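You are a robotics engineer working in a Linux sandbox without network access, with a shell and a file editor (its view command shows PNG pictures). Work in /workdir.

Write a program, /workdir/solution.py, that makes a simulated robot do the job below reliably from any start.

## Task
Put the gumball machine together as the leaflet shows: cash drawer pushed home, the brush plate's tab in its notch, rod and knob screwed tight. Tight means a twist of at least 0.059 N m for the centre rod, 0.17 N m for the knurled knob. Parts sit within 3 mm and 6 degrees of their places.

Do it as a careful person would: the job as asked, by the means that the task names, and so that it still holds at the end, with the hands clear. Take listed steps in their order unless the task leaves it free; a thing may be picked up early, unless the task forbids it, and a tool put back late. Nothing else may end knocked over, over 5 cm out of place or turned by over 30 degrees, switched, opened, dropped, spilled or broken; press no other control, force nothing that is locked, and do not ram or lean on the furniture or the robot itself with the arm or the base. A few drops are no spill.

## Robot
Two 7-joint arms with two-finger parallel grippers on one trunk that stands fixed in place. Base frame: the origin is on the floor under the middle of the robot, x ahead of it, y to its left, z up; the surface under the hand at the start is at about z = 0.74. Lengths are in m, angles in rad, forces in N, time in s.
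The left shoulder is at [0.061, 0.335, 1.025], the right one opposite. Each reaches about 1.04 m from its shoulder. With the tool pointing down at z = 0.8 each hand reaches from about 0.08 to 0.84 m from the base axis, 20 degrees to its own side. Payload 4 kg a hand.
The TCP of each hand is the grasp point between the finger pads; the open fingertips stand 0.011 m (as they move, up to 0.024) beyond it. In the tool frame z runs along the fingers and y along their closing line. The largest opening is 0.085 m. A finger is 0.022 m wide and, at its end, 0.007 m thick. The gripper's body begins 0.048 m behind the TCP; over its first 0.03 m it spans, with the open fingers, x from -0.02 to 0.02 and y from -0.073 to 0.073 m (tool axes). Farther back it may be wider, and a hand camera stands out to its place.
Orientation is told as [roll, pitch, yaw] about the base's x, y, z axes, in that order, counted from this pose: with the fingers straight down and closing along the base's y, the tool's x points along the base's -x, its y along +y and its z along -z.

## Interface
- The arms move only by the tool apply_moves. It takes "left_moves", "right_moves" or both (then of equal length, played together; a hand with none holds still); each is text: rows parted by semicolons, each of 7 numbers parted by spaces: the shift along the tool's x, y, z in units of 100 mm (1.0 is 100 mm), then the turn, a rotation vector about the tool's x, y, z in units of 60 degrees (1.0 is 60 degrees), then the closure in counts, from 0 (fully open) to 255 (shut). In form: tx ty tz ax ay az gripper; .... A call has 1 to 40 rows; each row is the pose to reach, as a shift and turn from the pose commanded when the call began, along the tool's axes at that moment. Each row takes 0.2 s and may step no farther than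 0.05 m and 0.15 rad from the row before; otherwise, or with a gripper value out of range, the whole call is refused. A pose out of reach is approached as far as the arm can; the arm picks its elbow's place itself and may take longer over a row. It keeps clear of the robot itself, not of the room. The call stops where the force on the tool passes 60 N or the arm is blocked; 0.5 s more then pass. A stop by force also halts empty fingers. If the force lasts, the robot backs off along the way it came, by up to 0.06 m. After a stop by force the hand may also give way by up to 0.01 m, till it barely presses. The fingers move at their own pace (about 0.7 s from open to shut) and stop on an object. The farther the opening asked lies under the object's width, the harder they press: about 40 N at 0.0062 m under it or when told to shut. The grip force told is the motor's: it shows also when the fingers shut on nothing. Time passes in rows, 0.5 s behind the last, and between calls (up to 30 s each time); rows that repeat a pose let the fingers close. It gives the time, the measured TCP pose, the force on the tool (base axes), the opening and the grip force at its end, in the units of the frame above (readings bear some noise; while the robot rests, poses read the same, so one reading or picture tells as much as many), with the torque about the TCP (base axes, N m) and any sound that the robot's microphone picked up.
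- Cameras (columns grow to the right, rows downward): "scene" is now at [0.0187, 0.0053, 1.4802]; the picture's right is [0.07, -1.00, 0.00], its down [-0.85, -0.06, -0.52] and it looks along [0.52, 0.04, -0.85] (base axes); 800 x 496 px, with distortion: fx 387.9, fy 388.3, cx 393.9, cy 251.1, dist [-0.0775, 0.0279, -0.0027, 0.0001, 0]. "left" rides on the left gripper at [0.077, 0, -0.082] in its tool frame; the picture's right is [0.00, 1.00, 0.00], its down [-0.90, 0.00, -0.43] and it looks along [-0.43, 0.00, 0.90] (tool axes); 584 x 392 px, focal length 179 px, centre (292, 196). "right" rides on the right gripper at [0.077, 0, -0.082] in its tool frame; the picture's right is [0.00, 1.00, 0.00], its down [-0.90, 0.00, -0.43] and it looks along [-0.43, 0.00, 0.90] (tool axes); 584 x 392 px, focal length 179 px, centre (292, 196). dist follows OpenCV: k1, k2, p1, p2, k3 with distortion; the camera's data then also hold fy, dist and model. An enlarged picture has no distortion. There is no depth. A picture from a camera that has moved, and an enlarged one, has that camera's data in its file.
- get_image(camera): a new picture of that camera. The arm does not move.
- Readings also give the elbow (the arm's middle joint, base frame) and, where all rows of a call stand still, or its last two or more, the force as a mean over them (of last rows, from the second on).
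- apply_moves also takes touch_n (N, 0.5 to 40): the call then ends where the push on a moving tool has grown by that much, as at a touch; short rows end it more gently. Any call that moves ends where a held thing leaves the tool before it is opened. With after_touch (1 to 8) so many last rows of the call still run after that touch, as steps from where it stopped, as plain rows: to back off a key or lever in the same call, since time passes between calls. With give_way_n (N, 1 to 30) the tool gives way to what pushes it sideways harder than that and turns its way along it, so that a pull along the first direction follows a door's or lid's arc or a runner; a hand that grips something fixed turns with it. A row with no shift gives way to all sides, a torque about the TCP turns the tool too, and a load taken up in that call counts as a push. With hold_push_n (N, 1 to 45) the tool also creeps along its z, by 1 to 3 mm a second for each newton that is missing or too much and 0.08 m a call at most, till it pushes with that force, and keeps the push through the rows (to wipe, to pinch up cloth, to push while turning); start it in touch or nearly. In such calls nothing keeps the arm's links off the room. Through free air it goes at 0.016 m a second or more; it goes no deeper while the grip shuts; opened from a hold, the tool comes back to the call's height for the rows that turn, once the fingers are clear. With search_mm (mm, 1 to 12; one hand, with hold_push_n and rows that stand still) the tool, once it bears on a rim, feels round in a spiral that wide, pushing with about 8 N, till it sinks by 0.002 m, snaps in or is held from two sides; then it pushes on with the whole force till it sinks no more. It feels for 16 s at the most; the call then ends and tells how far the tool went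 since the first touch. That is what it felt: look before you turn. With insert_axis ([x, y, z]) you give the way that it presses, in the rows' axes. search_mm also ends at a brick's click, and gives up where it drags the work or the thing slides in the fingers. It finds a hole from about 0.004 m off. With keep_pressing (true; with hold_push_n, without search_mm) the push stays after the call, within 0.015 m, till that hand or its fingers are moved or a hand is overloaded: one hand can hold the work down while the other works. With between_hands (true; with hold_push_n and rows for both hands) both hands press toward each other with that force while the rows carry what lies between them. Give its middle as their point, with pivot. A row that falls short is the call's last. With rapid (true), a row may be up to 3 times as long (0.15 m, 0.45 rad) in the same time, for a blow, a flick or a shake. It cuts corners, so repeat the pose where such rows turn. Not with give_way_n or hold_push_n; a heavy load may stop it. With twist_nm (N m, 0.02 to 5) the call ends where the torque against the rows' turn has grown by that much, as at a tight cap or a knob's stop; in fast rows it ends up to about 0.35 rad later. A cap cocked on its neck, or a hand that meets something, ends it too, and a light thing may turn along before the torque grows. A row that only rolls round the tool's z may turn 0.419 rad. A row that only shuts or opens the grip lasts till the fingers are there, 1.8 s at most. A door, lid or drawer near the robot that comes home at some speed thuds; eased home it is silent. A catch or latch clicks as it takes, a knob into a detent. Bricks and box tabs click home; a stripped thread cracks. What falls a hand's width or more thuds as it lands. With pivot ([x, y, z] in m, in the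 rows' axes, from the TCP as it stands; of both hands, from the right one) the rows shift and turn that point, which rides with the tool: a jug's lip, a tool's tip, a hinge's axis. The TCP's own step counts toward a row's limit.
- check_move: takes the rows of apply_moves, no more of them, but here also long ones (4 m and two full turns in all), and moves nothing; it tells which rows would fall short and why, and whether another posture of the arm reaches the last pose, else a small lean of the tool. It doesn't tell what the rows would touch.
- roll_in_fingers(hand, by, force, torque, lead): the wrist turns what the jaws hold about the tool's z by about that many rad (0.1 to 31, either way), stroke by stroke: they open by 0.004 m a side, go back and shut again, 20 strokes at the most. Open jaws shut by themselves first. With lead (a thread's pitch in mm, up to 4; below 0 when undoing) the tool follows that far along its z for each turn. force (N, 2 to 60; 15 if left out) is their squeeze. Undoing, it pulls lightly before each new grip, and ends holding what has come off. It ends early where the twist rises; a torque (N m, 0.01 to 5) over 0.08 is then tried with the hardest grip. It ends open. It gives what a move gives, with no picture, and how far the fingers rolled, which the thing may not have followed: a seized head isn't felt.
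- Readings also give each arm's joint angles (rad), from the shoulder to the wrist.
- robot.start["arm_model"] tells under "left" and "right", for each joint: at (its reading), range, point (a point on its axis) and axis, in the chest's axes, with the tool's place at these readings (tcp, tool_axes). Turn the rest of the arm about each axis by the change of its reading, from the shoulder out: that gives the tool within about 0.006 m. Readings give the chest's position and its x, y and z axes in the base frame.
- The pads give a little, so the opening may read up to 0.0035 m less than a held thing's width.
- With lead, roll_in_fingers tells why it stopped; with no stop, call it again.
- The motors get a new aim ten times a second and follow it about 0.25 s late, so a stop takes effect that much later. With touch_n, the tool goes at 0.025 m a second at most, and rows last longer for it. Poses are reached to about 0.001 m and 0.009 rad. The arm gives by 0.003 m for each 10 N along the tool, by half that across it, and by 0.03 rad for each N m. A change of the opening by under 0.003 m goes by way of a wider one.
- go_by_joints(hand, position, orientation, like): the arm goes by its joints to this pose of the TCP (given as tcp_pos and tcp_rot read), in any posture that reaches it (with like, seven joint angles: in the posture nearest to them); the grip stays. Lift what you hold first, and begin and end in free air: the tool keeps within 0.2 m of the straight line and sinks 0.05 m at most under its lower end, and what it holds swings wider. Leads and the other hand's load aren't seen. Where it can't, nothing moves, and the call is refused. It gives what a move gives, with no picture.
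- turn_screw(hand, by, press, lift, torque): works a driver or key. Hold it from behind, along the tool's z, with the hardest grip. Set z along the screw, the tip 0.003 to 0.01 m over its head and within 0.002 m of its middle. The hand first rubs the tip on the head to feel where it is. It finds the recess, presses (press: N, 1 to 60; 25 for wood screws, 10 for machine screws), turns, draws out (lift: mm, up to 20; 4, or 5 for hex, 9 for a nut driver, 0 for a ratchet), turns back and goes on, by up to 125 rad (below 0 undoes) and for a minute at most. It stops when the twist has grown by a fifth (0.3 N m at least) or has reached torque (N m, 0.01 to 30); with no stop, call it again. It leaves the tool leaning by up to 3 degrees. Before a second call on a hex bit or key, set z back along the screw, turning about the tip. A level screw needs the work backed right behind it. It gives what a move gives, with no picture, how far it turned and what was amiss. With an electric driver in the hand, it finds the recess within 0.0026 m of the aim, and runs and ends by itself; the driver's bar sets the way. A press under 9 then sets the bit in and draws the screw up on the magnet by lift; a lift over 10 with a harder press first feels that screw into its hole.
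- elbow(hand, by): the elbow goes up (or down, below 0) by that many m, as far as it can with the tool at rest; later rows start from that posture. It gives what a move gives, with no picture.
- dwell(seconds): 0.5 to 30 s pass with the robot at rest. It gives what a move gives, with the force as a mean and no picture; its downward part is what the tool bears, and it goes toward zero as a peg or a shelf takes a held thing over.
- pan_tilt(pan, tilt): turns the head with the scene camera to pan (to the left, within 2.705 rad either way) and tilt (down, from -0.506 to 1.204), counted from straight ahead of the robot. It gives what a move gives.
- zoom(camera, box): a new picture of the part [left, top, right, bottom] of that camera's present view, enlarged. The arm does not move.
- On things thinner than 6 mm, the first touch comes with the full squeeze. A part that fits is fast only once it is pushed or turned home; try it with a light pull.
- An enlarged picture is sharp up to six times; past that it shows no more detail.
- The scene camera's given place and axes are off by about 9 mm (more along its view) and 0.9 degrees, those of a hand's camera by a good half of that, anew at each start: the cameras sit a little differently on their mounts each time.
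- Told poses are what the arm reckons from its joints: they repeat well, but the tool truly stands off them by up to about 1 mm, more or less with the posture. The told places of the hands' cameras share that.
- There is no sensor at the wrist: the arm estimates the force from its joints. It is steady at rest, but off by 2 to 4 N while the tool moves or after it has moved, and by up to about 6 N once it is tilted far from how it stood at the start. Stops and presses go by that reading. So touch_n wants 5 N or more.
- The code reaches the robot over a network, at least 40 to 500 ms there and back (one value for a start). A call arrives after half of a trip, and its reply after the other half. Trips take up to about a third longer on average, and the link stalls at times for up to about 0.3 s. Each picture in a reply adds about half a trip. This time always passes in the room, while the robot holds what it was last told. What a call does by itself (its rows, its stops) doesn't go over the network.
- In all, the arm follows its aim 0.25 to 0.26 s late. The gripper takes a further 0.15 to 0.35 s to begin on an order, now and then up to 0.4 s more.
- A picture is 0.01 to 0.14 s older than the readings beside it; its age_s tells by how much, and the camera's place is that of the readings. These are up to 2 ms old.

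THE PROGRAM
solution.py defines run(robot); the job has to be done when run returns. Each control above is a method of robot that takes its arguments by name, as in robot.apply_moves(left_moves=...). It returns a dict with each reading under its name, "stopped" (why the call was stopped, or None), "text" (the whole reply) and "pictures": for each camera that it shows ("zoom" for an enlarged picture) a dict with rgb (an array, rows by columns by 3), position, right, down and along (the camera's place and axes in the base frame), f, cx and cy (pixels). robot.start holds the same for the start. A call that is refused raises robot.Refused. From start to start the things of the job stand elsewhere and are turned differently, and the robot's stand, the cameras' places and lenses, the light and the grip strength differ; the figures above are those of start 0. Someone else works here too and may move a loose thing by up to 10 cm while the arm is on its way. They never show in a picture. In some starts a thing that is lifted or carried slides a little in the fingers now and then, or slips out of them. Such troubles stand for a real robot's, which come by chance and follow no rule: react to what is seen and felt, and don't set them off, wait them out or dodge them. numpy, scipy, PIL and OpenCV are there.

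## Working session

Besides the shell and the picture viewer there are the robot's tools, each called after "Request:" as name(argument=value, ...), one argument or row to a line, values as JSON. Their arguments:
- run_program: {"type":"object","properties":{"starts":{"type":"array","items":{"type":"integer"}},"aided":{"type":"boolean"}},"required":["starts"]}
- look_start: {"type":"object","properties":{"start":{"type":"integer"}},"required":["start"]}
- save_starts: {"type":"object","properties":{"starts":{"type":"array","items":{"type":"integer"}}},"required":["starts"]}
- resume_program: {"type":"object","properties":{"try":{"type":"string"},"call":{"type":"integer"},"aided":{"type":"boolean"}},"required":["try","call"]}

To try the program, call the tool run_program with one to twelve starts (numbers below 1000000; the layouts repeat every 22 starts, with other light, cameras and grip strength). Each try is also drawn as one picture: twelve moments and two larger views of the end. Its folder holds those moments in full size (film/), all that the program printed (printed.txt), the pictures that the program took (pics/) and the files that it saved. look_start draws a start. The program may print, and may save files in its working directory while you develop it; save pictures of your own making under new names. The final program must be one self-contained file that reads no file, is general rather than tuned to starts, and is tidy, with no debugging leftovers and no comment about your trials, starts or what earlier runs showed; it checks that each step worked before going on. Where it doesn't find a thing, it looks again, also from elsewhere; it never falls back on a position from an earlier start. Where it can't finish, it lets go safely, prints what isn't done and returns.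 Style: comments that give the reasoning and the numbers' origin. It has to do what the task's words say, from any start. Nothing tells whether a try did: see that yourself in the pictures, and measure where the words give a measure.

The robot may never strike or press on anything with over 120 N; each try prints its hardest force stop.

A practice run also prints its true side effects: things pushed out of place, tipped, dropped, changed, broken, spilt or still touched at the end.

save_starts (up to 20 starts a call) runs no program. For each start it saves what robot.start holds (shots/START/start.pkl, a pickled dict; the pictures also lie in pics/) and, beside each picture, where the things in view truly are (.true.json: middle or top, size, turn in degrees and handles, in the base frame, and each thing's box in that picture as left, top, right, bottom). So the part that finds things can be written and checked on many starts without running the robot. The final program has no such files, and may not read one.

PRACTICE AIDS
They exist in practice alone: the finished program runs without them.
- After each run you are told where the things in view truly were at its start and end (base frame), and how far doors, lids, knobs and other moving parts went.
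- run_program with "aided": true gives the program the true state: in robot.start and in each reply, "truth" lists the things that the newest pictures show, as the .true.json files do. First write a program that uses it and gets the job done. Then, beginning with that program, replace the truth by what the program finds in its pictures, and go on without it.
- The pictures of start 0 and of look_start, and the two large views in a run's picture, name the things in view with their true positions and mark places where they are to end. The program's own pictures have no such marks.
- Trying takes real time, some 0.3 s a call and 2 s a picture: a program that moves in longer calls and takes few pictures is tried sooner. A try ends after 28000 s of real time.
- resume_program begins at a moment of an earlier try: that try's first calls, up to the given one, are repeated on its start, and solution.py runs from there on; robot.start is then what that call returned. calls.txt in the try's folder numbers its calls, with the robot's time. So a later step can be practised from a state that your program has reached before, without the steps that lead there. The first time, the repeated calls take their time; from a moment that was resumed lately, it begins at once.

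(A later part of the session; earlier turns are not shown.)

```bash
cd /workdir; cat src/s6_plan.py
```

```text
# ---------------------------------------------------------------- planning

ORDER = ('drawer', 'wheel', 'plate', 'rod', 'globe', 'ring', 'lid', 'knob')

# How a part is gripped: its width there, and the opening to come with; the height of the lowest
# corner of the fingertips, and the middle of the contact, in the part's frame; the headings, as
# first and step from the part's x, or None for any; the greatest tilt with which it is mounted.
Grip = namedtuple('Grip', 'width opening low point headings lean')
GRIPS = dict(
    body=Grip(0.014, 0.036, 0.086, (0, 0, 0.094), None, 0.3),                   # by its post
    drawer=Grip(0.013, 0.034, 0.004, (0.0445, 0, 0.012), (0, np.pi), 0.3),      # by its handle
    wheel=Grip(0.024, 0.044, 0.013, (0, 0, 0.020), None, 0.3),                  # by the hubs,
    plate=Grip(0.033, 0.050, 0.0045, (0, 0, 0.010), (0, np.pi / 2), 0.15),      # clear of the springs
    rod=Grip(0.012, 0.040, 0.074, (0, 0, 0.092), (np.pi / 2, np.pi / 3), 0.6),  # across the flats
    globe=Grip(0.052, 0.076, 0.102, (0, 0, 0.108), None, 0.3),                  # by its neck
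    ring=Grip(0.060, 0.080, 0.002, (0, 0, 0.008), None, 0.15),
    lid=Grip(0.022, 0.042, 0.0175, (0, 0, 0.022), None, 0.15),                  # by its boss
    knob=Grip(0.0245, 0.046, 0.004, (0, 0, 0.009), None, 0.0))

# Heights of a part's foot over the body's, found by touch: when home, and when it hovers clear of
# the stud that it goes over. Rod and knob bear on their threads this much above home.
SEAT = dict(drawer=0.012, wheel=0.078, plate=0.089, rod=0.104, globe=0.094, ring=0.1975, lid=0.205, knob=0.231)
HOVER = dict(drawer=0.020, wheel=0.122, plate=0.122, rod=0.150, globe=0.250, ring=0.248, lid=0.248, knob=0.248)
THREAD = dict(rod=0.006, knob=0.006)
PITCH = 0.001
STROKE = 0.8        # how far the wrist turns at a stroke when the fingers screw
# The drawer's middle before the body's axis: hovering clear of the plinth, with its end on the
# plinth's lip, far enough in to stay when let go, and home.
DRAWER_CLEAR, DRAWER_LIP, DRAWER_IN, DRAWER_HOME = 0.120, 0.1055, 0.050, 0.0242
BACK = 0.075        # a hand comes from this far behind its grip, where its camera sees all the part
RAISE = 0.035       # a part is lifted straight up by this, which also frees the rod from its peg
TILTS = (0, 0.15, -0.15, 0.3, -0.3, 0.45, 0.6, 0.75)
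SLANTS = (0.65, -0.65, 0.92, -0.92, 1.12, -1.12)

Plan = namedtuple('Plan', 'cost arm grip goal')     # goal: the frame that the part is carried to


def seat_of(name, body, height=None, out=DRAWER_HOME, yaw=0.0):
    """A part's frame on the body, home unless told otherwise."""
    return body @ upright((out * (name == 'drawer'), 0), yaw, SEAT[name] if height is None else height)


def standoff(tilt):
    """How far out on the drawer's handle a leaning finger has to go to keep off the drawer's
    front, which stands 13 mm over the handle's middle."""
    return max(0.013 * abs(np.tan(tilt)) + 0.012 / np.cos(tilt) - 0.0135, 0)


def grip_pose(name, part, heading, tilt, beside=np.inf):
    """The pose that grips a standing part. The pads are 22 mm wide, so a tilt lowers one of their
    corners. That one is kept at its height, and brought toward the middle of the contact. The
    other stays within beside of the part's axis."""
    grip, slope = GRIPS[name], abs(tilt)
    height = grip.low + 0.011 * np.sin(slope)
    x, ahead = 0, min(0.009 * np.sin(slope), beside - 0.011 * np.cos(slope))
    if name == 'drawer':
        x, ahead = grip.point[0] + standoff(tilt), (grip.point[2] - height) * np.tan(slope)
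    tips = put(part, np.array([x, 0, height])) + np.sign(tilt) * ahead * unit(heading)
    return backed(np.r_[tips, heading, tilt, 0], fingertip(grip.width))


def grip_poses(name, part, azimuth, lean):
    """The poses that grip a part as it is, tilted against its axis by lean at the most."""
    grip, shape, fall = GRIPS[name], SHAPES[name], lean_of(part)
    if fall > np.pi - TIPPED:       # on its head, it is gripped as though that were its foot
        part = turned(part, put(part, shape.middle), np.pi * part[:3, 1])
    headings = azimuth - yaw_of(part) + steps(2.4, 0.3)
    if TIPPED < lean_of(part):
        headings = np.arctan2(part[2, 1], part[2, 0]) + np.array([0, np.pi])
    elif grip.headings:
        headings = grip.headings[0] + np.arange(0, 6.28, grip.headings[1])
    # A part that has tipped over is gripped so that the hand clears the table before and after
    # it has turned the part by a quarter.
    tilts, beside = (SLANTS, shape.radius - 0.0015) if fall > TIPPED else (TILTS, np.inf)
    return [pose_of(part @ tool_frame(grip_pose(name, np.eye(4), heading, tilt, beside)), azimuth)
            for heading, tilt in product(headings, tilts)
            if abs(tilt) <= lean and (name != 'drawer' or standoff(tilt) < 0.01)]


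def rise_of(name, part):
    """How far a part is lifted straight up. One that has tipped over needs room to swing."""
    return RAISE + GRIPS[name].point[2] * (lean_of(part) > TIPPED)


def part_lumps(name, pose):
    """A part as flat lumps along its foot."""
    lumps = []
    for x, y, length, width, rounding, _ in SHAPES[name].columns:
        short = max(min(length, width), 0.008 * (length > 0))
        spots = product(*(np.linspace(-1, 1, 2 * int(np.ceil(size / 0.03)) + 1) * size if size > 0 else [0]
                          for size in (length - short, width - short)))
        lumps += [(x + u, y + v, 0, rounding + 1.25 * short, 0) for u, v in spots]
    return placed(pose, np.array(lumps))


def placed(pose, lumps):
    return np.c_[put(pose, lumps[:, :3]), lumps[:, 3:]]


def along(poses, lumps):
    """The lumps of a hand and its load, at each of these poses."""
    return np.array([placed(tool_frame(pose), lumps) for pose in poses])


def laden(name, held):
    return np.r_[hand_lumps(GRIPS[name].width), part_lumps(name, held)]


def gaps(lumps, things):
    """For each pose's lumps, how far they keep from these things (name: frame) or over them."""
    least = np.full(lumps.shape[:-2], 1.0)
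    for name, pose in things.items():
        columns = SHAPES[name].columns
        local = put(np.linalg.inv(pose), lumps[..., None, :3])
        beside = norm(np.maximum(abs(local[..., :2] - columns[:, :2]) - columns[:, 2:4], 0), axis=-1)
        beyond = np.maximum(local[..., 2] - columns[:, 5], -local[..., 2])
        gap = np.maximum(beside - columns[:, 4] - lumps[..., 3:4], beyond - lumps[..., 4:])
        least = np.minimum(least, gap.min(axis=(-2, -1)))
    return least


def without(things, *names):
    return {name: pose for name, pose in things.items() if name not in names}


def around(things, name, pose):
    """The things that a hand at this part has to keep clear of: not those that it sits on."""
    return {other: place for other, place in things.items()
            if other != name and (name == 'drawer' or apart(place, pose) > 0.03)}


def cheapest(plans):
    return min(plans, key=lambda plan: plan.cost, default=None)


def ranked(plans):
    """The plans that are possible, the best first."""
    return sorted((plan for plan in plans if plan.cost < np.inf), key=lambda plan: plan.cost)


def distinct(plans, by_heading):
    """The first of these plans for each arm and tilt, and for each heading too if asked."""
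    firsts = {}
    for plan in plans:
        firsts.setdefault((plan.arm.side, round(plan.grip[4], 2), round(plan.grip[3], 2) * by_heading), plan)
    return list(firsts.values())


def best_of(plans):
    return next(iter(ranked(plans)), None)


class Planner:
    """Chooses grips, places and ways. things always maps names to frames."""

    def __init__(self, arms, table):
        self.arms, self.table = arms, table

    def room(self, lumps):
        return (lookup(self.table.room, lumps) - lumps[..., 3]).min(axis=-1)

    def price(self, arm, poses, lumps, things):
        """What speaks against these poses: little room, tilt, a wound wrist. Infinite if they
        are out of reach or touch something."""
        if not all(arm.reaches(pose) for pose in poses):
            return np.inf
        swept = along(poses, lumps)
        # The chart of tall things errs on the safe side: the leaflet leans away.
        gap = min(gaps(swept, things).min(), self.room(swept).min() + 0.005)
        # The fingers may come near the table, the rest of the hand may not.
        over = swept[..., 2] - swept[..., 4] - TABLE - 0.005 * (swept[..., 4] > 0.015)
        if gap < 0.004 or over[swept[..., 4] > 0].min() < 0:
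            return np.inf
        return (40 * max(0.022 - gap, 0) + abs(poses[0][4]) + 2 * abs(poses[0][5])
                + 0.05 * (poses[0][3] - arm.azimuth(poses[0])) ** 2)

    def lookouts(self, point, things, arms=None):
        """Plans to look at this point from above all loose things, each from another side; the
        best first."""
        plans = []
        for arm, turn in product(arms or self.arms, (0, 0.7, -0.7)):
            poses = [look_pose(point, arm.azimuth(point) + turn, tilt, max(z - point[2], 0.1))
                     for tilt, z in product((0.25, 0.5, 0.7, 0.9), (0.94, 1.03))]
            unparking = 0.1 * np.allclose(arm.pose, arm.parking)
            plans.append(cheapest(Plan(self.price(arm, [pose], hand_lumps(0.085), things) + pose[2] + unparking,
                                       arm, pose, None) for pose in poses))
        return ranked(plans)

    def sighting(self, arm, hover, base, things):
        """A pose near the hovering one, from which the camera sees the base past the held part."""
        lumps, others, options = laden(arm.load, arm.held), without(things, arm.load), []
        for back, side, rise in product((0.045, 0.025), (0, 0.08, -0.08, 0.14, -0.14), (0.005, 0.04, 0.08)):
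            shift = rise * UP - back * unit(hover[3]) + side * unit(hover[3] + np.pi / 2)
            pose = shifted(hover, shift)
            if self.price(arm, [pose], lumps, others) < np.inf:
                hidden = 1 - arm.would_see(pose, MOUNTED[base], things[base])
                options.append(Plan(norm(shift) + hidden ** 3, arm, pose, None))
        return cheapest(options).grip if options else hover

    def screwing(self, name, things):
        """A plan to turn a part that sits on its thread, with room for the wrist's strokes."""
        part, plans = seat_of(name, things['body'], SEAT[name] + THREAD[name]), []
        for arm, turn in product(self.arms, steps(1.5, 0.5)):
            poses = [grip_pose(name, part, arm.azimuth(part[:3, 3]) + turn + stroke, 0)
                     for stroke in (0, -STROKE, STROKE)]
            cost = self.price(arm, poses, hand_lumps(GRIPS[name].opening), around(things, name, part))
            plans.append(Plan(cost, arm, poses[0], None))
        return best_of(plans)

    def grips(self, name, part, things, lean=np.inf):
        """The ways to pick this part up, the best first."""
        grip, plans = GRIPS[name], []
        lumps = np.r_[hand_lumps(grip.opening), hand_lumps(grip.width)]
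        for arm in self.arms:
            for pose in grip_poses(name, part, arm.azimuth(part[:3, 3]), lean):
                poses = [pose, backed(pose, BACK / 2), backed(pose, BACK), shifted(pose, rise_of(name, part) * UP)]
                cost = self.price(arm, poses, lumps, around(things, name, part))
                # With a finger between its springs, the plate has little play.
                cost += 0.7 * (name == 'plate' and abs(wrap(pose[3] - yaw_of(part), np.pi)) < 0.1)
                plans.append(Plan(cost, arm, pose, None))
        return ranked(plans)

    def mounting(self, arm, name, held, things):
        """The cheapest way for this arm to mount a part that it holds so: cost and hovering frame."""
        body = things['body']
        if name == 'drawer':
            stops = [seat_of(name, body, HOVER[name], DRAWER_CLEAR), seat_of(name, body, out=DRAWER_LIP),
                     seat_of(name, body, out=0.08), seat_of(name, body, out=DRAWER_IN)]
            poses = [arm.pose_for(stop, held) for stop in stops]
            poses.append(shifted(poses[0], 0.05 * UP))
            cost = max(self.price(arm, poses, hand_lumps(GRIPS[name].opening), without(things, name)),
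                       self.price(arm, poses, laden(name, held), without(things, name, 'body')))
            # From behind the handle, the camera sees little of the drawer.
            return cost + 0.4 * (held[0, 0] > 0), stops[0]
        yaws = [0.0]
        if name != 'plate':
            yaws = (arm.azimuth(body[:3, 3]) - arm.pose_for(body, held)[3]) + np.array([0, 0.5, -0.5, 1, -1, 1.6, -1.6])
        beside = around(things, name, body)
        options = []
        for yaw in yaws:
            stops = [seat_of(name, body, height, yaw=yaw) for height in (HOVER[name], SEAT[name])]
            poses = [arm.pose_for(stop, held) for stop in stops]
            options.append((self.price(arm, poses, hand_lumps(GRIPS[name].opening), beside), stops[0]))
            if options[-1][0] < abs(poses[0][4]) + 0.05:
                break
        return min(options, key=lambda option: option[0])

    def direct(self, name, part, things):
        """The best plan to pick the part up and mount it in one go, or None."""
        plans = []
        # A round part can be mounted with any heading, so one grip for each arm and tilt will do.
        for plan in distinct(self.grips(name, part, things, GRIPS[name].lean), name in ('drawer', 'plate')):
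            cost, goal = self.mounting(plan.arm, name, np.linalg.inv(tool_frame(plan.grip)) @ part, things)
            plans.append(plan._replace(cost=plan.cost + cost, goal=goal))
        return best_of(plans)

    def nominal(self, arm, name, part, tilt):
        """Whether the arm reaches a part at this frame with its camera on the far side."""
        return arm.reaches(grip_pose(name, part, arm.azimuth(part[:3, 3]), tilt))

    def mounters(self, name, body):
        """The arms and tilts that reach over the body with this part."""
        over = body @ upright((0, 0), z=HOVER[name] + 0.004)
        return [(arm, tilt) for arm, tilt in product(self.arms, TILTS)
                if 0 <= tilt <= GRIPS[name].lean and self.nominal(arm, name, over, tilt)]

    def spots(self, name, things):
        """Places on the table for a part, and how much room it has at each."""
        radius = SHAPES[name].radius
        spots = CELLS[::5, ::5][self.table.top[::5, ::5] > radius + 0.02]
        lumps = np.c_[spots, np.tile([radius, 0], (len(spots), 1))][:, None]
        return spots, np.minimum(gaps(lumps, things), lookup(self.table.room, spots) - radius - 0.01)

    def placings(self, arm, name, held, spot, things, axes):
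        """Plans to set a part, held so, down at this spot, leaning as with these axes; the best
        first."""
        rest, plans = SHAPES[name].laid(axes), []
        unturned = arm.pose_for(upright(spot) @ rest, held)[3]
        for turn in (0, 0.6, -0.6, 1.2, -1.2, 1.8, -1.8, 2.4, -2.4):
            goal = upright(spot, arm.azimuth(spot) + turn - unturned) @ rest
            pose = arm.pose_for(goal, held)
            poses = [pose, backed(pose, BACK), shifted(pose, RAISE * UP)]
            plans.append(Plan(self.price(arm, poses, hand_lumps(GRIPS[name].opening), things), arm, pose, goal))
        return ranked(plans)

    def refuge(self, arm, things, taken):
        """A plan to be rid of the held part, as it was and near where it came from, but not at
        the places taken."""
        name, others = arm.load, without(things, arm.load)
        axes = things[name][:3, :3] if lean_of(things[name]) > TIPPED else np.eye(3)
        spots, free = self.spots(name, others)
        for place in taken:
            free[norm(spots - place, axis=1) < 0.12] = 0
        cost = norm(spots - things[name][:3, 3], axis=1) + 12 * np.maximum(0.05 - free, 0)
        plans = (best_of(self.placings(arm, name, arm.held, spots[i], others, axes))
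                 for i in np.argsort(cost) if free[i] > 0.012)
        return next(filter(None, plans), None)

    def aside(self, name, things, lanes, site):
        """A plan to stand the part clear of the lanes, if possible where it can be mounted from
        once the body is at the site. A part on its head is laid on its side first."""
        part, shape, others = things[name], SHAPES[name], without(things, name)
        spots, free = self.spots(name, others)
        free = np.minimum(free, self.spots(name, {'body': site})[1] - 0.01)
        if len(lanes):
            beside = norm(spots[:, None, :2] - lanes[:, :2], axis=2) - lanes[:, 3] - shape.radius
            free = np.minimum(free, np.maximum(beside, lanes[:, 2] - lanes[:, 4] - TABLE - shape.height).min(axis=1))
        # A spot is good if it is near, roomy and at an easy reach for an arm that can mount the part.
        helpers = [arm for arm, _ in self.mounters(name, site)] or self.arms
        strain = np.min([abs(norm(spots[:, :2] - arm.shoulder[:2], axis=1) - 0.53) for arm in helpers], axis=0)
        way = norm(spots[:, :2] - part[:2, 3], axis=1)
        cost = way + 12 * np.maximum(0.05 - free, 0) + 6 * np.maximum(strain - 0.11, 0)
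        grips = distinct(self.grips(name, part, things), bool(GRIPS[name].headings))
        grips = [plan for plan in grips if plan.cost < grips[0].cost + 0.5][:8]
        # What blocks the drawer now is cleared away before its turn.
        later = {'body': site} if len(lanes) else {**others, 'body': site}
        plans, stopgap = [], None
        for i in [i for i in np.argsort(cost) if free[i] > 0.022]:
            if plans and cost[i] + grips[0].cost > cheapest(plans).cost or len(plans) > 5:
                break
            for plan in grips:
                tool, axes, on_head = tool_frame(plan.grip), np.eye(3), lean_of(part) > np.pi - TIPPED
                if on_head:
                    axes = spin(-np.sign(plan.grip[4]) * np.pi / 2 * tool[:3, 1]) @ part[:3, :3]
                placings = self.placings(plan.arm, name, np.linalg.inv(tool) @ part, spots[i], others, axes)
                for placing in placings[:None if GRIPS[name].headings or on_head else 1]:
                    option = plan._replace(cost=plan.cost + placing.cost + cost[i], goal=placing.goal)
                    stopgap = stopgap or (option if way[i] > 0.04 and not on_head else None)
                    onward = (best_of(self.grips(name, placing.goal, later)) if on_head
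                              else self.direct(name, placing.goal, later))
                    if onward:
                        plans.append(option._replace(cost=option.cost + onward.cost))
        return cheapest(plans) or stopgap

    def pushing(self, things):
        """A plan for shut fingertips to push the drawer home; its pose is the one at the end."""
        drawer, plans = seat_of('drawer', things['body']), []
        out = drawer[:3, 0]
        for arm, side, tilt in product(self.arms, (0, np.pi), TILTS[:6]):
            azimuth = arm.azimuth(drawer[:3, 3])
            pose = grip_pose('drawer', drawer, azimuth + wrap(yaw_of(drawer) + side - azimuth), tilt)
            # From the grip on the handle to behind it: its last 7.5 mm, half a pad, and what a
            # tilt brings forward of the pad over the handle's height.
            pose = shifted(pose, out * (0.0075 + 0.011 / np.cos(tilt) + 0.007 * abs(np.tan(tilt)) - standoff(tilt)))
            poses = [pose, shifted(pose, 0.036 * out), shifted(pose, 0.036 * out + 0.06 * UP)]
            plans.append(Plan(self.price(arm, poses, hand_lumps(0.0), without(things, 'drawer')), arm, pose, None))
        return best_of(plans)

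    def drawer_lane(self, fixed):
        """The cost and the lumps of the easiest way to put the drawer in, or None."""
        drawer, options = seat_of('drawer', fixed['body']), []
        push = self.pushing(fixed)
        for arm, side, tilt in product(self.arms if push else (), (0, np.pi), TILTS[:5]):
            held = np.linalg.inv(tool_frame(grip_pose('drawer', drawer, yaw_of(drawer) + side, tilt))) @ drawer
            options.append((self.mounting(arm, 'drawer', held, fixed)[0], arm, held))
        cost, arm, held = min(options, key=lambda option: option[0], default=(np.inf, None, None))
        if cost == np.inf:
            return None
        poses = [arm.pose_for(seat_of('drawer', fixed['body'], out=out), held)
                 for out in np.linspace(DRAWER_IN, DRAWER_CLEAR, 4)]
        lumps = np.r_[hand_lumps(GRIPS['drawer'].opening), part_lumps('drawer', held)]
        return cost + push.cost, np.vstack([*along(poses, lumps), *along([push.grip], hand_lumps(0.0))])

    def site(self, things):
        """Where the body is to stand. Returns its frame, the lanes that its way there and the
        drawer's need, and the parts in those. Each part to be handled twice costs 1."""
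        body = things['body']
        fixed = {name: things[name] for name in ('block', 'rod') if name in things}
        loose = without(things, 'body', *fixed)
        picks = {name: {(arm, tilt) for arm, tilt in product(self.arms, TILTS)
                        if self.nominal(arm, name, moved(things[name], np.r_[RAISE * UP, 0, 0, 0]), tilt)}
                 for name in ORDER[1:] if name in things}
        options = []
        for shift in product(steps(0.24, 0.02), steps(0.24, 0.02), [0]):
            site, way = moved(body, np.r_[shift, 0, 0, 0]), norm(shift)
            if way and (way < 0.025 or lookup(self.table.top, site[:3, 3]) < 0.09
                        or lookup(self.table.room, site[:3, 3]) < 0.13):
                continue
            # A slid body ends a few mm off its aim, so it is aimed well inside the reach.
            spare = moved(site, np.r_[0.012 * unit(0.0) * bool(way), 0, 0, 0])
            able = {name: set(self.mounters(name, spare)) for name in ORDER[1:]}
            if not all(able.values()) or 'rod' in picks and not able['rod'] & picks['rod']:
                continue
            track = np.vstack([part_lumps('body', moved(body, np.r_[np.array(shift) * share, 0, 0, 0]))
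                               for share in np.linspace(0.3, 1, 2 + int(way / 0.03))])[:None if way else 0]
            if way and gaps(track, fixed) < 0.008:
                continue
            blockers = {name for name in loose if way and gaps(track, {name: loose[name]}) < 0.008}
            twice = {name for name in picks if not able[name] & picks[name]}
            options.append((0.7 * bool(way) + 6 * way, blockers, twice, site, track))
        best = None
        for cost, blockers, twice, site, track in sorted(options, key=lambda o: o[0] + len(o[1] | o[2])):
            if best and cost + len(blockers | twice) > best[0]:
                break
            lane = self.drawer_lane({**fixed, 'body': site})
            if lane:
                blockers = blockers | {name for name in without(loose, 'drawer')
                                       if gaps(lane[1], {name: loose[name]}) < 0.01}
                cost += lane[0] + len(blockers | twice)
                if not best or cost < best[0]:
                    best = (cost, site, np.r_[track, lane[1]], sorted(blockers))
        if not best:
            raise GiveUp('there is no place for the body where the hands can work on it')
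        return best[1:]

    def route(self, arm, goal, lumps, things, least):
        """Poses that lead up, over and down to the goal: as low as the things allow, but at
        least this high. Near tall things the hand turns on a detour toward the robot."""
        def polar(pose):
            azimuth = arm.azimuth(pose)
            return np.r_[norm(pose[:2] - arm.shoulder[:2]), azimuth / 2, pose[2], pose[3] - azimuth, pose[4:]]

        def plain(pose):
            return np.r_[arm.shoulder[:2] + pose[0] * unit(2 * pose[1])[:2], pose[2], pose[3] + 2 * pose[1], pose[4:]]

        start, end = polar(arm.pose), polar(goal)
        best = None
        for height, detour in product(np.arange(least, 1.2, 0.025), (0, 0.5, 1)):
            up, over = (np.r_[pose[:2], max(pose[2], height), pose[3:]] for pose in (start, end))
            place = (up[:3] + over[:3]) / 2
            place[:2] += detour * (np.array([0.5, -0.2 * arm.sign]) - place[:2])
            stops = [start, up, *([np.r_[place, up[3:]], np.r_[place, over[3:]]] if detour else []), over, end]
            poses = [arm.pose] + [arm.in_reach(plain(pose)) for a, b in zip(stops, stops[1:]) if norm(b - a) > 1e-4
                                  for pose in between(a, b, 0.022, 0.09)] + [goal]
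            swept = along(poses, lumps)
            way = np.r_[0, np.cumsum(norm(np.diff(poses, axis=0)[:, :2], axis=1))]
            lacks = []
            for gap in (gaps(swept, things), self.room(swept)):
                # Near its ends, a way needs no more room than they have.
                need = np.minimum(0.022, np.minimum(gap[0] + way / 3, gap[-1] + (way[-1] - way) / 3) - 0.003)
                lacks.append(max((need - gap).max(), 0))
            cost = 50 * lacks[0] + 10 * lacks[1] + height + 0.05 * detour
            if not best or cost < best[0]:
                best = (cost, lacks[0], poses[1:])
            if best[0] <= height + 0.025:
                break
        if best[1] > 0.012:
            raise Setback(f'the {arm.side} hand has no free way')
        return best[2]
```

```bash
cd /workdir; cat src/s7_scout.py
```

```text
# ---------------------------------------------------------------- keeping track

SEARCH = ('body', 'block', 'lid', 'wheel', 'drawer', 'ring', 'plate', 'globe', 'knob')  # the plainest first
# A part matches by 0.35 to 0.8 in the scene camera and by 0.5 to 0.9 in a hand's; other things
# seldom by more than 0.3.
LIKELY, SURE = 0.28, 0.4
# The views for measuring a camera's mount: turn, tilt, height over the part, shift to the side.
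# Turns tell the camera's place, heights and tilts its direction. The last repeats the first.
ROUND = ((0, 0, 0.05, 0), (2, 0, 0.05, 0), (-2, 0, 0.05, 0), (0, 0, 0.19, 0.09), (0, 0, 0.19, -0.09),
         (0, 0.55, 0.06, 0), (0, 0, 0.05, 0))
MOUNT_UNITS = np.array([MM, MM, MM, 0.002, 0.002, 0.002])


def surroundings(shape, pose, margin):
    """Points that span the part and a margin round it."""
    return (put(pose, shape.hull)[:, None] + margin * unit(np.arange(4) * np.pi / 2)).reshape(-1, 3)


class Scout:
    """Moves the arms about and knows where the things are."""

    def __init__(self, robot):
        self.robot = robot
        self.arms = [Arm(robot, side) for side in ('left', 'right')]
        self.things = {}            # name: frame
        self.mounted = []           # the parts that are on the machine
        self.doubted = set()        # the things that may no longer be at their frames
        self.mistaken = []          # names and frames that a closer look has ruled out
        self.close_ups = {}         # name: the arm and the view that it was last inspected with
        self.scene_mount = np.zeros(6)
        self.scene_error = 0.035    # how far the scene camera errs on the table, till it is measured
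        self.scene_box = None
        self.planner = None

    def go(self, arm, goal):
        """Takes a hand to the goal, with the other out of the way. An empty hand travels above
        all loose things, wherever they may have been put; a part is carried as low as it can be."""
        for other in self.arms:
            if other is not arm and not np.allclose(other.pose, other.parking):
                self.travel(other, other.parking)
        self.travel(arm, goal)

    def travel(self, arm, goal):
        lumps = laden(arm.load, arm.held) if arm.load else hand_lumps(arm.opening)
        least = min(arm.pose[2], goal[2]) if arm.load else TABLE + 0.19
        stopped = arm.play(self.planner.route(arm, goal, lumps, without(self.things, arm.load), least))
        if stopped:
            arm.exit = [arm.in_reach(shifted(arm.pose, 0.08 * UP))]
            raise Setback(f'the {arm.side} arm was stopped: {stopped}')

    def park(self):
        for arm in self.arms:
            if not np.allclose(arm.pose, arm.parking):
                if self.planner:
                    self.travel(arm, arm.parking)
                else:       # the hands begin above everything
                    arm.move(np.r_[0.52, 0.3 * arm.sign, 1.12, 0, 0, 0], arm.parking)

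    def note(self, name, pose):
        """Notes a thing's frame, and those of the things that ride on it."""
        if name == 'body' and name in self.things:
            change = pose @ np.linalg.inv(self.things[name])
            self.things.update({part: change @ self.things[part] for part in self.mounted})
        rod = self.things.get('rod')
        if name == 'block' and 'rod' not in self.mounted and (rod is None or abs(rod[2, 3] - TABLE - PEG) < MM):
            self.things['rod'] = moved(pose, np.r_[PEG * UP, 0, 0, 0])
        self.things[name] = pose

    def scene_view(self):
        """An enlarged picture of the table from the head."""
        self.park()
        if not self.scene_box:
            self.robot.pan_tilt(pan=0.1, tilt=0.85)
            whole = self.robot.get_image(camera='scene')['pictures']['scene']
            top = CELLS[Table(View(whole, camera_of(whole), self.scene_mount), {}).top > 0]
            top = top[norm(top[:, :2], axis=1) < 1.05]
            self.scene_box = zoom_box(whole, camera_of(whole), np.r_[top - 0.03 * UP, top + 0.1 * UP])
        picture = self.robot.zoom(camera='scene', box=self.scene_box)['pictures']['zoom']
        return View(picture, camera_of(picture), self.scene_mount)

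    def chart(self, view):
        table = Table(view, self.things)
        table.room -= self.scene_error
        self.planner = Planner(self.arms, table)

    def guesses(self, view, name, least):
        """The frames where this view shows the thing at least so well, the best first."""
        view.hide(without(self.things, name, *(self.mounted if name == 'body' else ['rod'] * (name == 'block'))))
        return [pose for match, pose in candidates(view, name, self.planner.table) if match > least
                and not any(name == other and apart(pose, place) < 0.015 for other, place in self.mistaken)][:3]

    def doubt(self, name):
        """Has a thing looked for at the next survey. Till then it is still steered round."""
        name = 'body' if name in self.mounted else 'block' if name == 'rod' else name
        self.doubted.add(name)
        self.mistaken = [entry for entry in self.mistaken if entry[0] != name]

    def survey(self):
        """Looks over the table. What is new, has moved or is in doubt is then inspected by a hand."""
        view = self.scene_view()
        self.chart(view)
        known, news = dict(self.things), {}
        for name in SEARCH:
            shape, match = SHAPES[name], 0
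            if name in self.mounted:
                continue
            if name in known:
                view.focus(known[name], self.things)
                match = view.match(shape, settle_on(view, shape, known[name], 0.003 + self.scene_error))[0]
            news[name] = self.guesses(view, name, max(LIKELY, match + 0.1)) if match < SURE else []
            if name in self.doubted and name in known:
                news[name].append(known[name])
            if news[name]:
                self.note(name, news[name][0])
        if any(news.values()):
            self.chart(view)
        for name, poses in news.items():
            if not any(self.inspect(name, pose) for pose in poses):
                if name in known:
                    self.note(name, known[name])
                else:
                    self.things.pop(name, None)
                if name in self.doubted or name not in known:
                    self.hunt(name)

    def inspect(self, name, guess):
        """Has a hand look at the thing from above. Returns whether it is there."""
        shape, span = SHAPES[name], 0.012 + self.scene_error
        for plan in self.planner.lookouts(put(guess, shape.height * UP), self.things):
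            self.go(plan.arm, plan.grip)
            view = plan.arm.view(surroundings(shape, guess, span))
            view.focus(guess, without(self.things, name, *self.mounted))
            # Till a camera's mount is measured, its height is off as well.
            pose = locate(view, shape, guess, span, 0.02 * (not plan.arm.calibrated))
            if view.match(shape, pose)[0] < SURE:
                break
            if name in ('body', 'plate'):
                pose = front_of(view, pose) if name == 'body' else turned_to_fit(view, shape, pose)
            if pose is not None:
                self.note(name, upright(pose[:2, 3], yaw_of(pose), guess[2, 3]))
                self.close_ups[name] = (plan.arm, view)
                self.doubted.discard(name)
                return True
        self.mistaken.append((name, guess))
        return False

    def hunt(self, name):
        """Goes over the table with the hand cameras, for a thing that the head doesn't see."""
        spots = CELLS[::50, ::50][self.planner.table.top[::50, ::50] > -0.04]
        # What the head can't see is most likely behind the body.
        behind = self.things['body'][:3, 3] * [1.15, 1.15, 1] if 'body' in self.things else spots.mean(axis=0)
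        for spot in sorted(spots, key=lambda spot: norm(spot - behind)):
            for plan in self.planner.lookouts(spot, self.things)[:1]:
                self.go(plan.arm, plan.grip)
                view = plan.arm.view(spot + corners(-0.15, 0.15, -0.15, 0.15, 0, 0))
                if any(self.inspect(name, pose) for pose in self.guesses(view, name, LIKELY)):
                    return
        self.mistaken.clear()
        raise Setback(f'the {name} is not to be found')

    def calibrate(self, arm):
        """Measures the mount of a hand's camera: only the true one lets views from all round
        agree on where a part stands."""
        def poses_for(name):
            top = put(self.things[name], SHAPES[name].height * UP)
            azimuth = arm.azimuth(top)
            poses = [shifted(look_pose(top, azimuth + turn, tilt, height), side * unit(azimuth + np.pi / 2))
                     for turn, tilt, height, side in ROUND]
            return [pose for pose in map(arm.in_reach, poses)
                    if self.planner.price(arm, [pose], hand_lumps(0.085), self.things) < 0.25 + abs(pose[4])]

        def merit(name):
            return len(poses_for(name)) - 8 * abs(norm(self.things[name][:2, 3] - arm.shoulder[:2]) - 0.52)

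        name = max(('body', 'wheel', 'ring', 'drawer', 'lid', 'plate'), key=merit)
        shape, part, views, seen = SHAPES[name], self.things[name], [], []
        for pose in poses_for(name):
            self.go(arm, pose)
            views.append(arm.view(surroundings(shape, part, 0.02)))
            views[-1].focus(part, self.things)
            seen.append(settle_on(views[-1], shape, part, 0.021, lift=0.02))
            if views[-1].match(shape, seen[-1])[0] < SURE:
                raise Setback(f'the {name} is no longer where it was', name)
        mount, freedom = arm.mount, np.r_[SLIDE, TURN[:shape.period > 0]] * [MM, MM, MM, 0.02, 0.02, 0.02]

        def misses(x):
            for view in views:
                view.remount(mount + x[:6] * MOUNT_UNITS)
            return [view.misses(moved(part, x[6:] @ freedom), edges) for view, edges in zip(views, snapped)]

        for tolerance in (5, 0.5, 0.25):
            snapped = [view.snap(shape, pose, 0.8 * MM) for view, pose in zip(views, seen)]
            x = solve(lambda x: np.concatenate(misses(x)), 6 + len(freedom), tolerance)
            worst = max(np.median(abs(miss)) if len(miss) else np.inf for miss in misses(x))
            mount, part = mount + x[:6] * MOUNT_UNITS, moved(part, x[6:] @ freedom)
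            seen = [view.fit(shape, part, np.r_[SLIDE, LIFT], (1.5, 0.8)) for view in views]
        if len(views) < 4 or worst > 0.6:
            raise Setback(f'the views of the {arm.side} camera disagree', name)
        arm.mount, arm.calibrated = mount, True
        self.close_ups[name] = (arm, views[-1])
        for name, (other, view) in self.close_ups.items():
            if other is arm and name in self.things:
                view.remount(mount)
                self.note(name, settle_on(view, SHAPES[name], self.things[name], 0.015))

    def calibrate_scene(self):
        """Measures the mount of the scene camera on the things that the hands have measured."""
        view, pairs = self.scene_view(), []
        for name in SEARCH:
            view.hide({})
            seen = settle_on(view, SHAPES[name], self.things[name], self.scene_error)
            if view.match(SHAPES[name], seen)[0] > SURE:
                pairs.append((self.things[name], view.snap(SHAPES[name], seen, 2 * MM)))
        if len(pairs) < 4:
            raise Setback('the head sees too few of the parts')

        def misses(x):
            view.remount(self.scene_mount + x * MOUNT_UNITS)
            # The weight keeps the pull toward the told mount in proportion to the hands' errors.
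            return 0.1 * np.concatenate([view.misses(pose, edges) for pose, edges in pairs])

        for tolerance in (2, 0.3, 0.1):
            self.scene_mount = self.scene_mount + solve(misses, 6, tolerance) * MOUNT_UNITS
        self.scene_error = 0.0
```

```bash
cd /workdir; cat src/s8_job.py
```

```text
# ---------------------------------------------------------------- the job

BASE = dict(ring='globe', lid='rod', knob='lid')    # what a part is lined up with, if not the body
RUN_UP = dict(globe=0.014, ring=0.018)              # these two come down far before they can touch
# The twists to screw to: well over the 0.059 and 0.17 N m asked, since the arm only estimates them.
TWIST = dict(rod=0.12, knob=0.26)
TOUCH = 6           # N; the estimated force wanders by 2 to 4
DEEP = 0.0015       # a part that stops within this of its seat's height is down
LEDGE = 0.0047      # how far the plate stays up with its tab beside the notch
SETBACKS = 5       # so many failed steps are made up for


class Job(Scout):
    """Handles the parts."""

    def __init__(self, robot):
        super().__init__(robot)
        self.done = []          # the parts that are checked to be home
        self.prepared = False

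    # ------------------------------------------------------------ picking up and setting down

    def grasp(self, name, plan):
        """Closes the fingers on a thing, after a last look at it."""
        arm, shape, grip, known = plan.arm, SHAPES[name], GRIPS[name], self.things[name]
        arm.set_fingers(grip.opening)
        self.go(arm, backed(plan.grip, BACK))
        view = arm.view(surroundings(shape, known, 0.012))
        view.focus(known, self.things)
        part = settle_on(view, shape, known, 0.009, np.inf if name == 'rod' else 0.2)
        if view.match(shape, part)[0] < SURE:
            raise Setback(f'the {name} is no longer where it was', name)
        self.note(name, part)
        turn = wrap(yaw_of(part) - yaw_of(known), shape.period) if grip.headings else 0
        pose = grip_pose(name, part, plan.grip[3] + turn, plan.grip[4])
        arm.move(backed(pose, min(0.012 + (shape.height - grip.low) / np.cos(pose[4]), BACK)), speed=0.1)
        arm.exit = [backed(pose, BACK)]
        if arm.move(pose, speed=0.025, touch=TOUCH + 2):
            raise Setback(f'the fingers met something at the {name}', name)
        arm.set_fingers(0)
        if abs(arm.opening - grip.width) > 0.0035:
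            raise Setback(f'the fingers shut to {arm.opening / MM:.0f} mm at the {name}', name)
        arm.load, arm.held = name, np.linalg.inv(arm.tool) @ part

    def pick(self, name, plan):
        """Grasps a part and lifts it clear."""
        arm = plan.arm
        self.grasp(name, plan)
        part, rise = self.things[name], RAISE
        if name in self.mounted:
            self.mounted.remove(name)
            rise = TABLE + HOVER[name] - part[2, 3]
        arm.exit = [shifted(arm.pose, rise * UP)]
        arm.leave()

    def look_in_hand(self, arm):
        """Measures how the part sits in the fingers. As a rule it has only been pushed to their
        middle. If it has slid, that was along the pads or about their closing line."""
        name, shape = arm.load, SHAPES[arm.load]
        view = arm.view(surroundings(shape, arm.tool @ arm.held, 0.008))
        before, (forward, across, down) = arm.tool @ arm.held, arm.tool[:3, :3].T
        level = np.r_[SLIDE, TURN[:shape.period > 0]]
        steady = view.fit(shape, before, level)
        pads = put(before, np.array(GRIPS[name].point))
        turned = [frame(pads, spin(angle * across)) @ frame(-pads, np.eye(3)) @ before for angle in steps(0.5, 0.05)]
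        shifts = np.array([x * forward + z * down for x, z in product(steps(0.012, 0.0015), repeat=2)])
        slid = max((view.fit(shape, start, np.r_[level, LIFT, [np.r_[0, 0, 0, across]]])
                    for start in (steady, view.search(shape, turned, shifts, 0.0015))),
                   key=lambda pose: view.evidence(shape, pose))
        part = slid if view.evidence(shape, slid) > 1.1 * view.evidence(shape, steady) + 6 else steady
        if view.match(shape, part)[0] < LIKELY:
            raise Setback(f'the {name} does not show in the fingers')
        arm.held = np.linalg.inv(arm.tool) @ part

    def lower(self, arm, goal, run_up=np.inf, beyond=0.002):
        """Lowers the held part to this frame by touch. Returns how far it stays above it."""
        end = arm.pose_for(goal, arm.held)
        if arm.pose[2] - end[2] < run_up + MM or not arm.move(shifted(end, run_up * UP), touch=TOUCH + 2):
            arm.move(shifted(end, -beyond * UP), speed=0.012, touch=TOUCH)
        return (arm.tool @ arm.held)[2, 3] - goal[2, 3]

    def let_go(self, arm):
        """Opens the fingers and draws them back."""
        name = arm.load
        arm.release(GRIPS[name].opening)
        arm.exit = [backed(arm.pose, BACK)]
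        arm.leave()

    def set_down(self, arm, goal, height=RAISE):
        """Sets the held part down from this height. Returns whether the place was free."""
        name = arm.load
        self.go(arm, arm.in_reach(shifted(arm.pose_for(goal, arm.held), height * UP)))
        with suppress(Setback):     # it is set down by touch all the same
            self.look_in_hand(arm)
        arm.exit = [arm.pose]
        if self.lower(arm, goal, 0.018) > 0.008:
            arm.leave()
            return False
        self.note(name, goal)
        self.let_go(arm)
        return True

    def put_back(self, arm):
        """Sets the held part down after a setback. If the machine may stand elsewhere now, the
        part comes down from above its height."""
        top = max(self.things[name][2, 3] + SHAPES[name].height for name in ('body', *self.mounted))
        height, taken = top - TABLE + 0.02 if 'body' in self.doubted else RAISE, []
        for _ in range(3):
            plan = self.planner.refuge(arm, self.things, taken)
            if not plan:
                break
            if 'body' in self.doubted:
                arm.move(arm.in_reach(np.r_[arm.pose[:2], max(plan.grip[2] + height, arm.pose[2]), arm.pose[3:]]))
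            if self.set_down(arm, plan.goal, height):
                return
            taken.append(plan.goal[:3, 3])
        raise Setback(f'there is no free place for the {arm.load}')

    def set_aside(self, name, lanes, site):
        plan = self.planner.aside(name, self.things, lanes, site)
        if not plan:
            raise Setback(f'no hand can take the {name} to a free place', name)
        self.pick(name, plan)
        if not self.set_down(plan.arm, plan.goal):
            raise Setback(f'something is in the way of the {name}')

    def slide_body(self, site):
        """Draws the body over the table by its post."""
        body = self.things['body']
        shift = site[:3, 3] - body[:3, 3]
        plans = []
        for plan in self.planner.grips('body', body, self.things):
            poses = [shifted(plan.grip, shift / 2), shifted(plan.grip, shift), backed(shifted(plan.grip, shift), BACK)]
            plans.append(plan._replace(cost=plan.cost + self.planner.price(
                plan.arm, poses, hand_lumps(GRIPS['body'].opening), without(self.things, 'body'))))
        plan = best_of(plans)
        if not plan:
            raise Setback('no hand can move the body', 'body')
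        arm = plan.arm
        self.grasp('body', plan)
        arm.exit = []
        arm.move(shifted(arm.pose, site[:3, 3] - self.things['body'][:3, 3]), speed=0.04)
        self.note('body', site)
        self.let_go(arm)
        if not self.inspect('body', site):
            raise Setback('the body has not arrived', 'body')

    def prepare(self):
        """Brings the body where the hands can work on it, and clears the drawer's way."""
        site, lanes, blockers = self.planner.site(self.things)
        self.prepared = not blockers and apart(site, self.things['body']) < MM
        for name in blockers:
            self.set_aside(name, lanes, site)
            self.survey()
        if apart(site, self.things['body']) > 0.015:
            self.slide_body(site)

    # ------------------------------------------------------------ mounting

    def sight(self, arm, name, hover):
        """Carries the part near its hovering frame, and measures it and what it goes onto.
        Returns the body's frame, centred on that."""
        base = BASE.get(name, 'body')
        shape, known = MOUNTED[base], self.things[base]
        self.go(arm, self.planner.sighting(arm, arm.pose_for(hover, arm.held), base, self.things))
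        self.look_in_hand(arm)
        view = arm.view(surroundings(shape, known, 0.008))
        view.focus(known, without(self.things, name))
        view.hidden |= arm.shadow(view, arm.tool)
        seen = settle_on(view, shape, known, 0.006, np.inf if base == 'rod' else 0.06)
        if view.match(shape, seen)[0] < SURE:
            raise Setback('the machine is no longer where it was', 'body')
        if base == 'body':
            self.note('body', seen)
        return upright(seen[:2, 3], yaw_of(self.things['body']))

    def find_notch(self, arm, seat):
        """Lowers the plate till its tab just brushes the ledge, and swings it to and fro there.
        The tab has only a degree of play; pressed harder on the ledge, it would tip the plate."""
        def at(turn, depth):
            return seat @ upright((0, 0), turn, LEDGE - depth)

        if self.lower(arm, at(0, -0.0005), beyond=0) < DEEP:
            swings = [arm.pose_for(at(turn, depth), arm.held) for turn, depth in
                      zip((0, 0.05, -0.05, 0.05, -0.05, 0), np.linspace(-0.0005, 0.0015, 6))]
            arm.play([pose for a, b in zip(swings, swings[1:]) for pose in between(a, b, 1, 0.02)])

    def put_on(self, name, plan):
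        """Lowers the held part over the machine's axis till it is seated, or bears on its thread."""
        arm, yaw = plan.arm, yaw_of(plan.goal) - yaw_of(self.things['body'])
        self.pick(name, plan)
        # A plate that has jammed has turned in the fingers, which its camera can't always see.
        for _ in range(1 if name == 'plate' else 3):
            base = self.sight(arm, name, seat_of(name, self.things['body'], HOVER[name], yaw=yaw))
            if name == 'knob' and not self.coaxial(arm):
                raise Setback('the knob sits askew in the fingers')
            hover = arm.pose_for(seat_of(name, base, HOVER[name], yaw=yaw), arm.held)
            seat = seat_of(name, base, SEAT[name] + THREAD.get(name, 0), yaw=yaw)
            self.go(arm, hover)
            arm.exit = [hover]
            if name == 'plate':
                self.find_notch(arm, seat)
            short = self.lower(arm, seat, RUN_UP.get(name, np.inf))
            if short > DEEP and name not in ('plate', 'ring'):      # these two would only tip
                arm.press([arm.pose] * 2, 6, search_mm=3)
                short = (arm.tool @ arm.held)[2, 3] - seat[2, 3]
            if short < DEEP:
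                self.things[name] = seat
                self.mounted.append(name)
                return
            arm.leave()
        raise Setback(f'the {name} does not go down')

    @staticmethod
    def coaxial(arm):
        """Whether the held part would run true when the wrist turns."""
        return norm(put(arm.held, np.array(GRIPS[arm.load].point))[:2]) < 0.0012 and arm.held[2, 2] < -np.cos(0.03)

    def check(self, arm, name):
        """Makes sure, with a picture from just over it, that a part sits level on its seat."""
        shape, seat = MOUNTED[name], self.things[name]
        view = arm.view(surroundings(shape, seat, 0.01))
        view.focus(seat, self.things)
        level = settle_on(view, shape, seat, 0.003, np.inf if name == 'rod' else 0.1)
        free = view.fit(shape, level, np.r_[SLIDE, LIFT, LEAN, TURN[:shape.period > 0]])
        askew = lean_of(free) > 0.045 or free[2, 3] - seat[2, 3] > 0.002
        if view.match(shape, level)[0] < SURE or askew and view.evidence(shape, free) > 1.1 * view.evidence(shape, level):
            raise Setback(f'the {name} does not sit right')
        self.things[name] = level

    def screw(self, arm, name):
        """Turns a part home with the fingers. It is tight when the twist is reached twice, and
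        the second time without turning further."""
        arm.exit = [shifted(arm.pose, BACK * UP)]
        left, was_tight = 2 * np.pi * (THREAD[name] + 0.004) / PITCH, False
        for _ in range(12):
            rolled, tight = arm.roll(3 if was_tight else 14, TWIST[name])
            if tight and was_tight and abs(rolled) < 0.2:
                arm.release(GRIPS[name].opening)
                arm.leave()
                self.things[name] = seat_of(name, upright(arm.pose[:2]))
                return
            left, was_tight = left - abs(rolled), tight
            if left < 0:
                break
        raise Setback(f'the {name} does not get tight')

    def regrip(self, name):
        """Takes hold of a part that stands on its thread, from straight above."""
        plan = self.planner.screwing(name, self.things)
        if not plan:
            raise Setback(f'no hand can turn the {name}', 'body')
        self.grasp(name, plan)
        return plan.arm

    def put_drawer_in(self, plan):
        """Lands the drawer's end on the plinth's lip, and slides it in as far as the hand can."""
        arm, name = plan.arm, 'drawer'
        self.pick(name, plan)
        for lift in (0.0005, 0.0015, -0.0005):      # the slot is 2.4 mm higher than the drawer
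            body = self.sight(arm, name, seat_of(name, self.things['body'], HOVER[name] + 0.03, DRAWER_CLEAR))
            clear, over, lip, inside = (
                arm.pose_for(seat_of(name, body, height, out), arm.held)
                for height, out in ((HOVER[name], DRAWER_CLEAR), (HOVER[name], DRAWER_LIP),
                                    (SEAT[name] + lift, DRAWER_LIP), (SEAT[name] + lift, DRAWER_IN)))
            self.go(arm, clear)
            arm.move(over, speed=0.06)
            arm.move(lip, speed=0.02)
            arm.exit = [lip, clear]
            arm.move(inside, speed=0.02, touch=TOUCH + 2)
            if norm((arm.real - inside)[:2]) < 0.008:
                self.things[name] = seat_of(name, body, out=DRAWER_IN)
                self.mounted.append(name)
                self.let_go(arm)
                return
            arm.leave()
        raise Setback('the drawer does not go in')

    def drawer_gap(self, arm):
        """How far the drawer stands out, from a picture of it and the body."""
        body = self.things['body']
        front = MOUNTED['drawer']
        view = arm.view(np.r_[surroundings(SHAPES['body'], body, 0.005),
                              put(seat_of('drawer', body, out=DRAWER_IN + 0.01), front.hull)])
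        body = settle_on(view, SHAPES['body'], body, 0.006, 0.06)
        home = seat_of('drawer', body)
        drawer = view.search(front, [home], np.arange(-0.003, 0.045, MM)[:, None] * home[:3, 0], MM)
        drawer = view.fit(front, drawer, SLIDE)
        if min(view.match(SHAPES['body'], body)[0], view.match(front, drawer)[0]) < LIKELY:
            raise Setback('the drawer does not show in the body', 'body')
        self.note('body', body)
        self.things['drawer'] = drawer
        return (drawer - home)[:3, 3] @ home[:3, 0]

    def push_drawer_home(self):
        """Pushes the drawer's handle with shut fingertips, till a picture shows no gap."""
        plan = self.planner.pushing(self.things)
        if not plan:
            raise Setback('no hand can push the drawer', 'body')
        arm, planned = plan.arm, self.things['body']
        lookouts = self.planner.lookouts(put(planned, np.array([0.07, 0, 0.03])), self.things, [arm])
        for beyond in (0.0005, 0.0015, 0.003, None):
            arm.set_fingers(0.085)
            self.go(arm, lookouts[0].grip)
            gap = self.drawer_gap(arm)
            if gap < MM:
                return
            if beyond is None:
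                raise Setback('the drawer does not go home')
            out = self.things['body'][:3, 0]
            end = pose_of(self.things['body'] @ np.linalg.inv(planned) @ tool_frame(plan.grip), plan.grip[3])
            start = shifted(end, (gap + 0.008) * out)
            arm.set_fingers(0)
            self.go(arm, shifted(start, 0.06 * UP))
            arm.exit = [arm.pose]
            if arm.move(start, speed=0.025, touch=TOUCH + 2):
                raise Setback('the fingers met something before the drawer', 'body')
            arm.exit = [start, *arm.exit]
            arm.move(shifted(end, -beyond * out), speed=0.012, touch=TOUCH + 3)
            arm.leave()

    def mount(self, name):
        """Takes the next step with this part."""
        if name != 'drawer' or name not in self.mounted:
            plan = self.planner.direct(name, self.things[name], self.things)
            if not plan:
                return self.set_aside(name, np.zeros((0, 5)), self.things['body'])
        if name == 'drawer':
            if name not in self.mounted:
                self.put_drawer_in(plan)
            self.push_drawer_home()
        else:
            arm = plan.arm
            self.put_on(name, plan)
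            if name not in THREAD:
                self.let_go(arm)
            else:
                if not self.coaxial(arm):
                    self.let_go(arm)
                    arm = self.regrip(name)
                self.screw(arm, name)
            self.check(arm, name)
        self.done.append(name)

    # ------------------------------------------------------------ the whole

    def step(self):
        self.survey()
        if self.scene_error:
            for arm in self.arms:
                if not arm.calibrated:
                    self.calibrate(arm)
            self.calibrate_scene()
        elif not self.prepared:
            self.prepare()
        else:
            self.mount(ORDER[len(self.done)])

    def free_hands(self):
        """Backs out, and sets down what is held."""
        for arm in self.arms:
            if arm.load == 'body':
                self.let_go(arm)
            elif arm.load:
                arm.leave()
                self.put_back(arm)
            elif arm.exit:
                arm.set_fingers(min(arm.opening + 0.012, 0.085))
                arm.leave()

    def work(self):
        setbacks = 0
        for _ in range(40 + SETBACKS):
            try:
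                self.free_hands()
                if len(self.done) == len(ORDER):
                    return self.park()
                self.step()
            except (Setback, self.robot.Refused) as setback:
                print(f'Trying again: {setback}.')
                setbacks += 1
                if setbacks > SETBACKS:
                    break
                if getattr(setback, 'lost', None):
                    self.doubt(setback.lost)
        raise GiveUp('too many steps have failed')


def run(robot):
    job = Job(robot)
    try:
        job.work()
        print('The gumball machine is put together.')
    except GiveUp as reason:
        print(f'Giving up: {reason}. Not done: {", ".join(ORDER[len(job.done):])}.')
        try:
            job.free_hands()
            job.park()
        except (Setback, robot.Refused) as setback:
            print(f'The hands could not be cleared: {setback}.')
```

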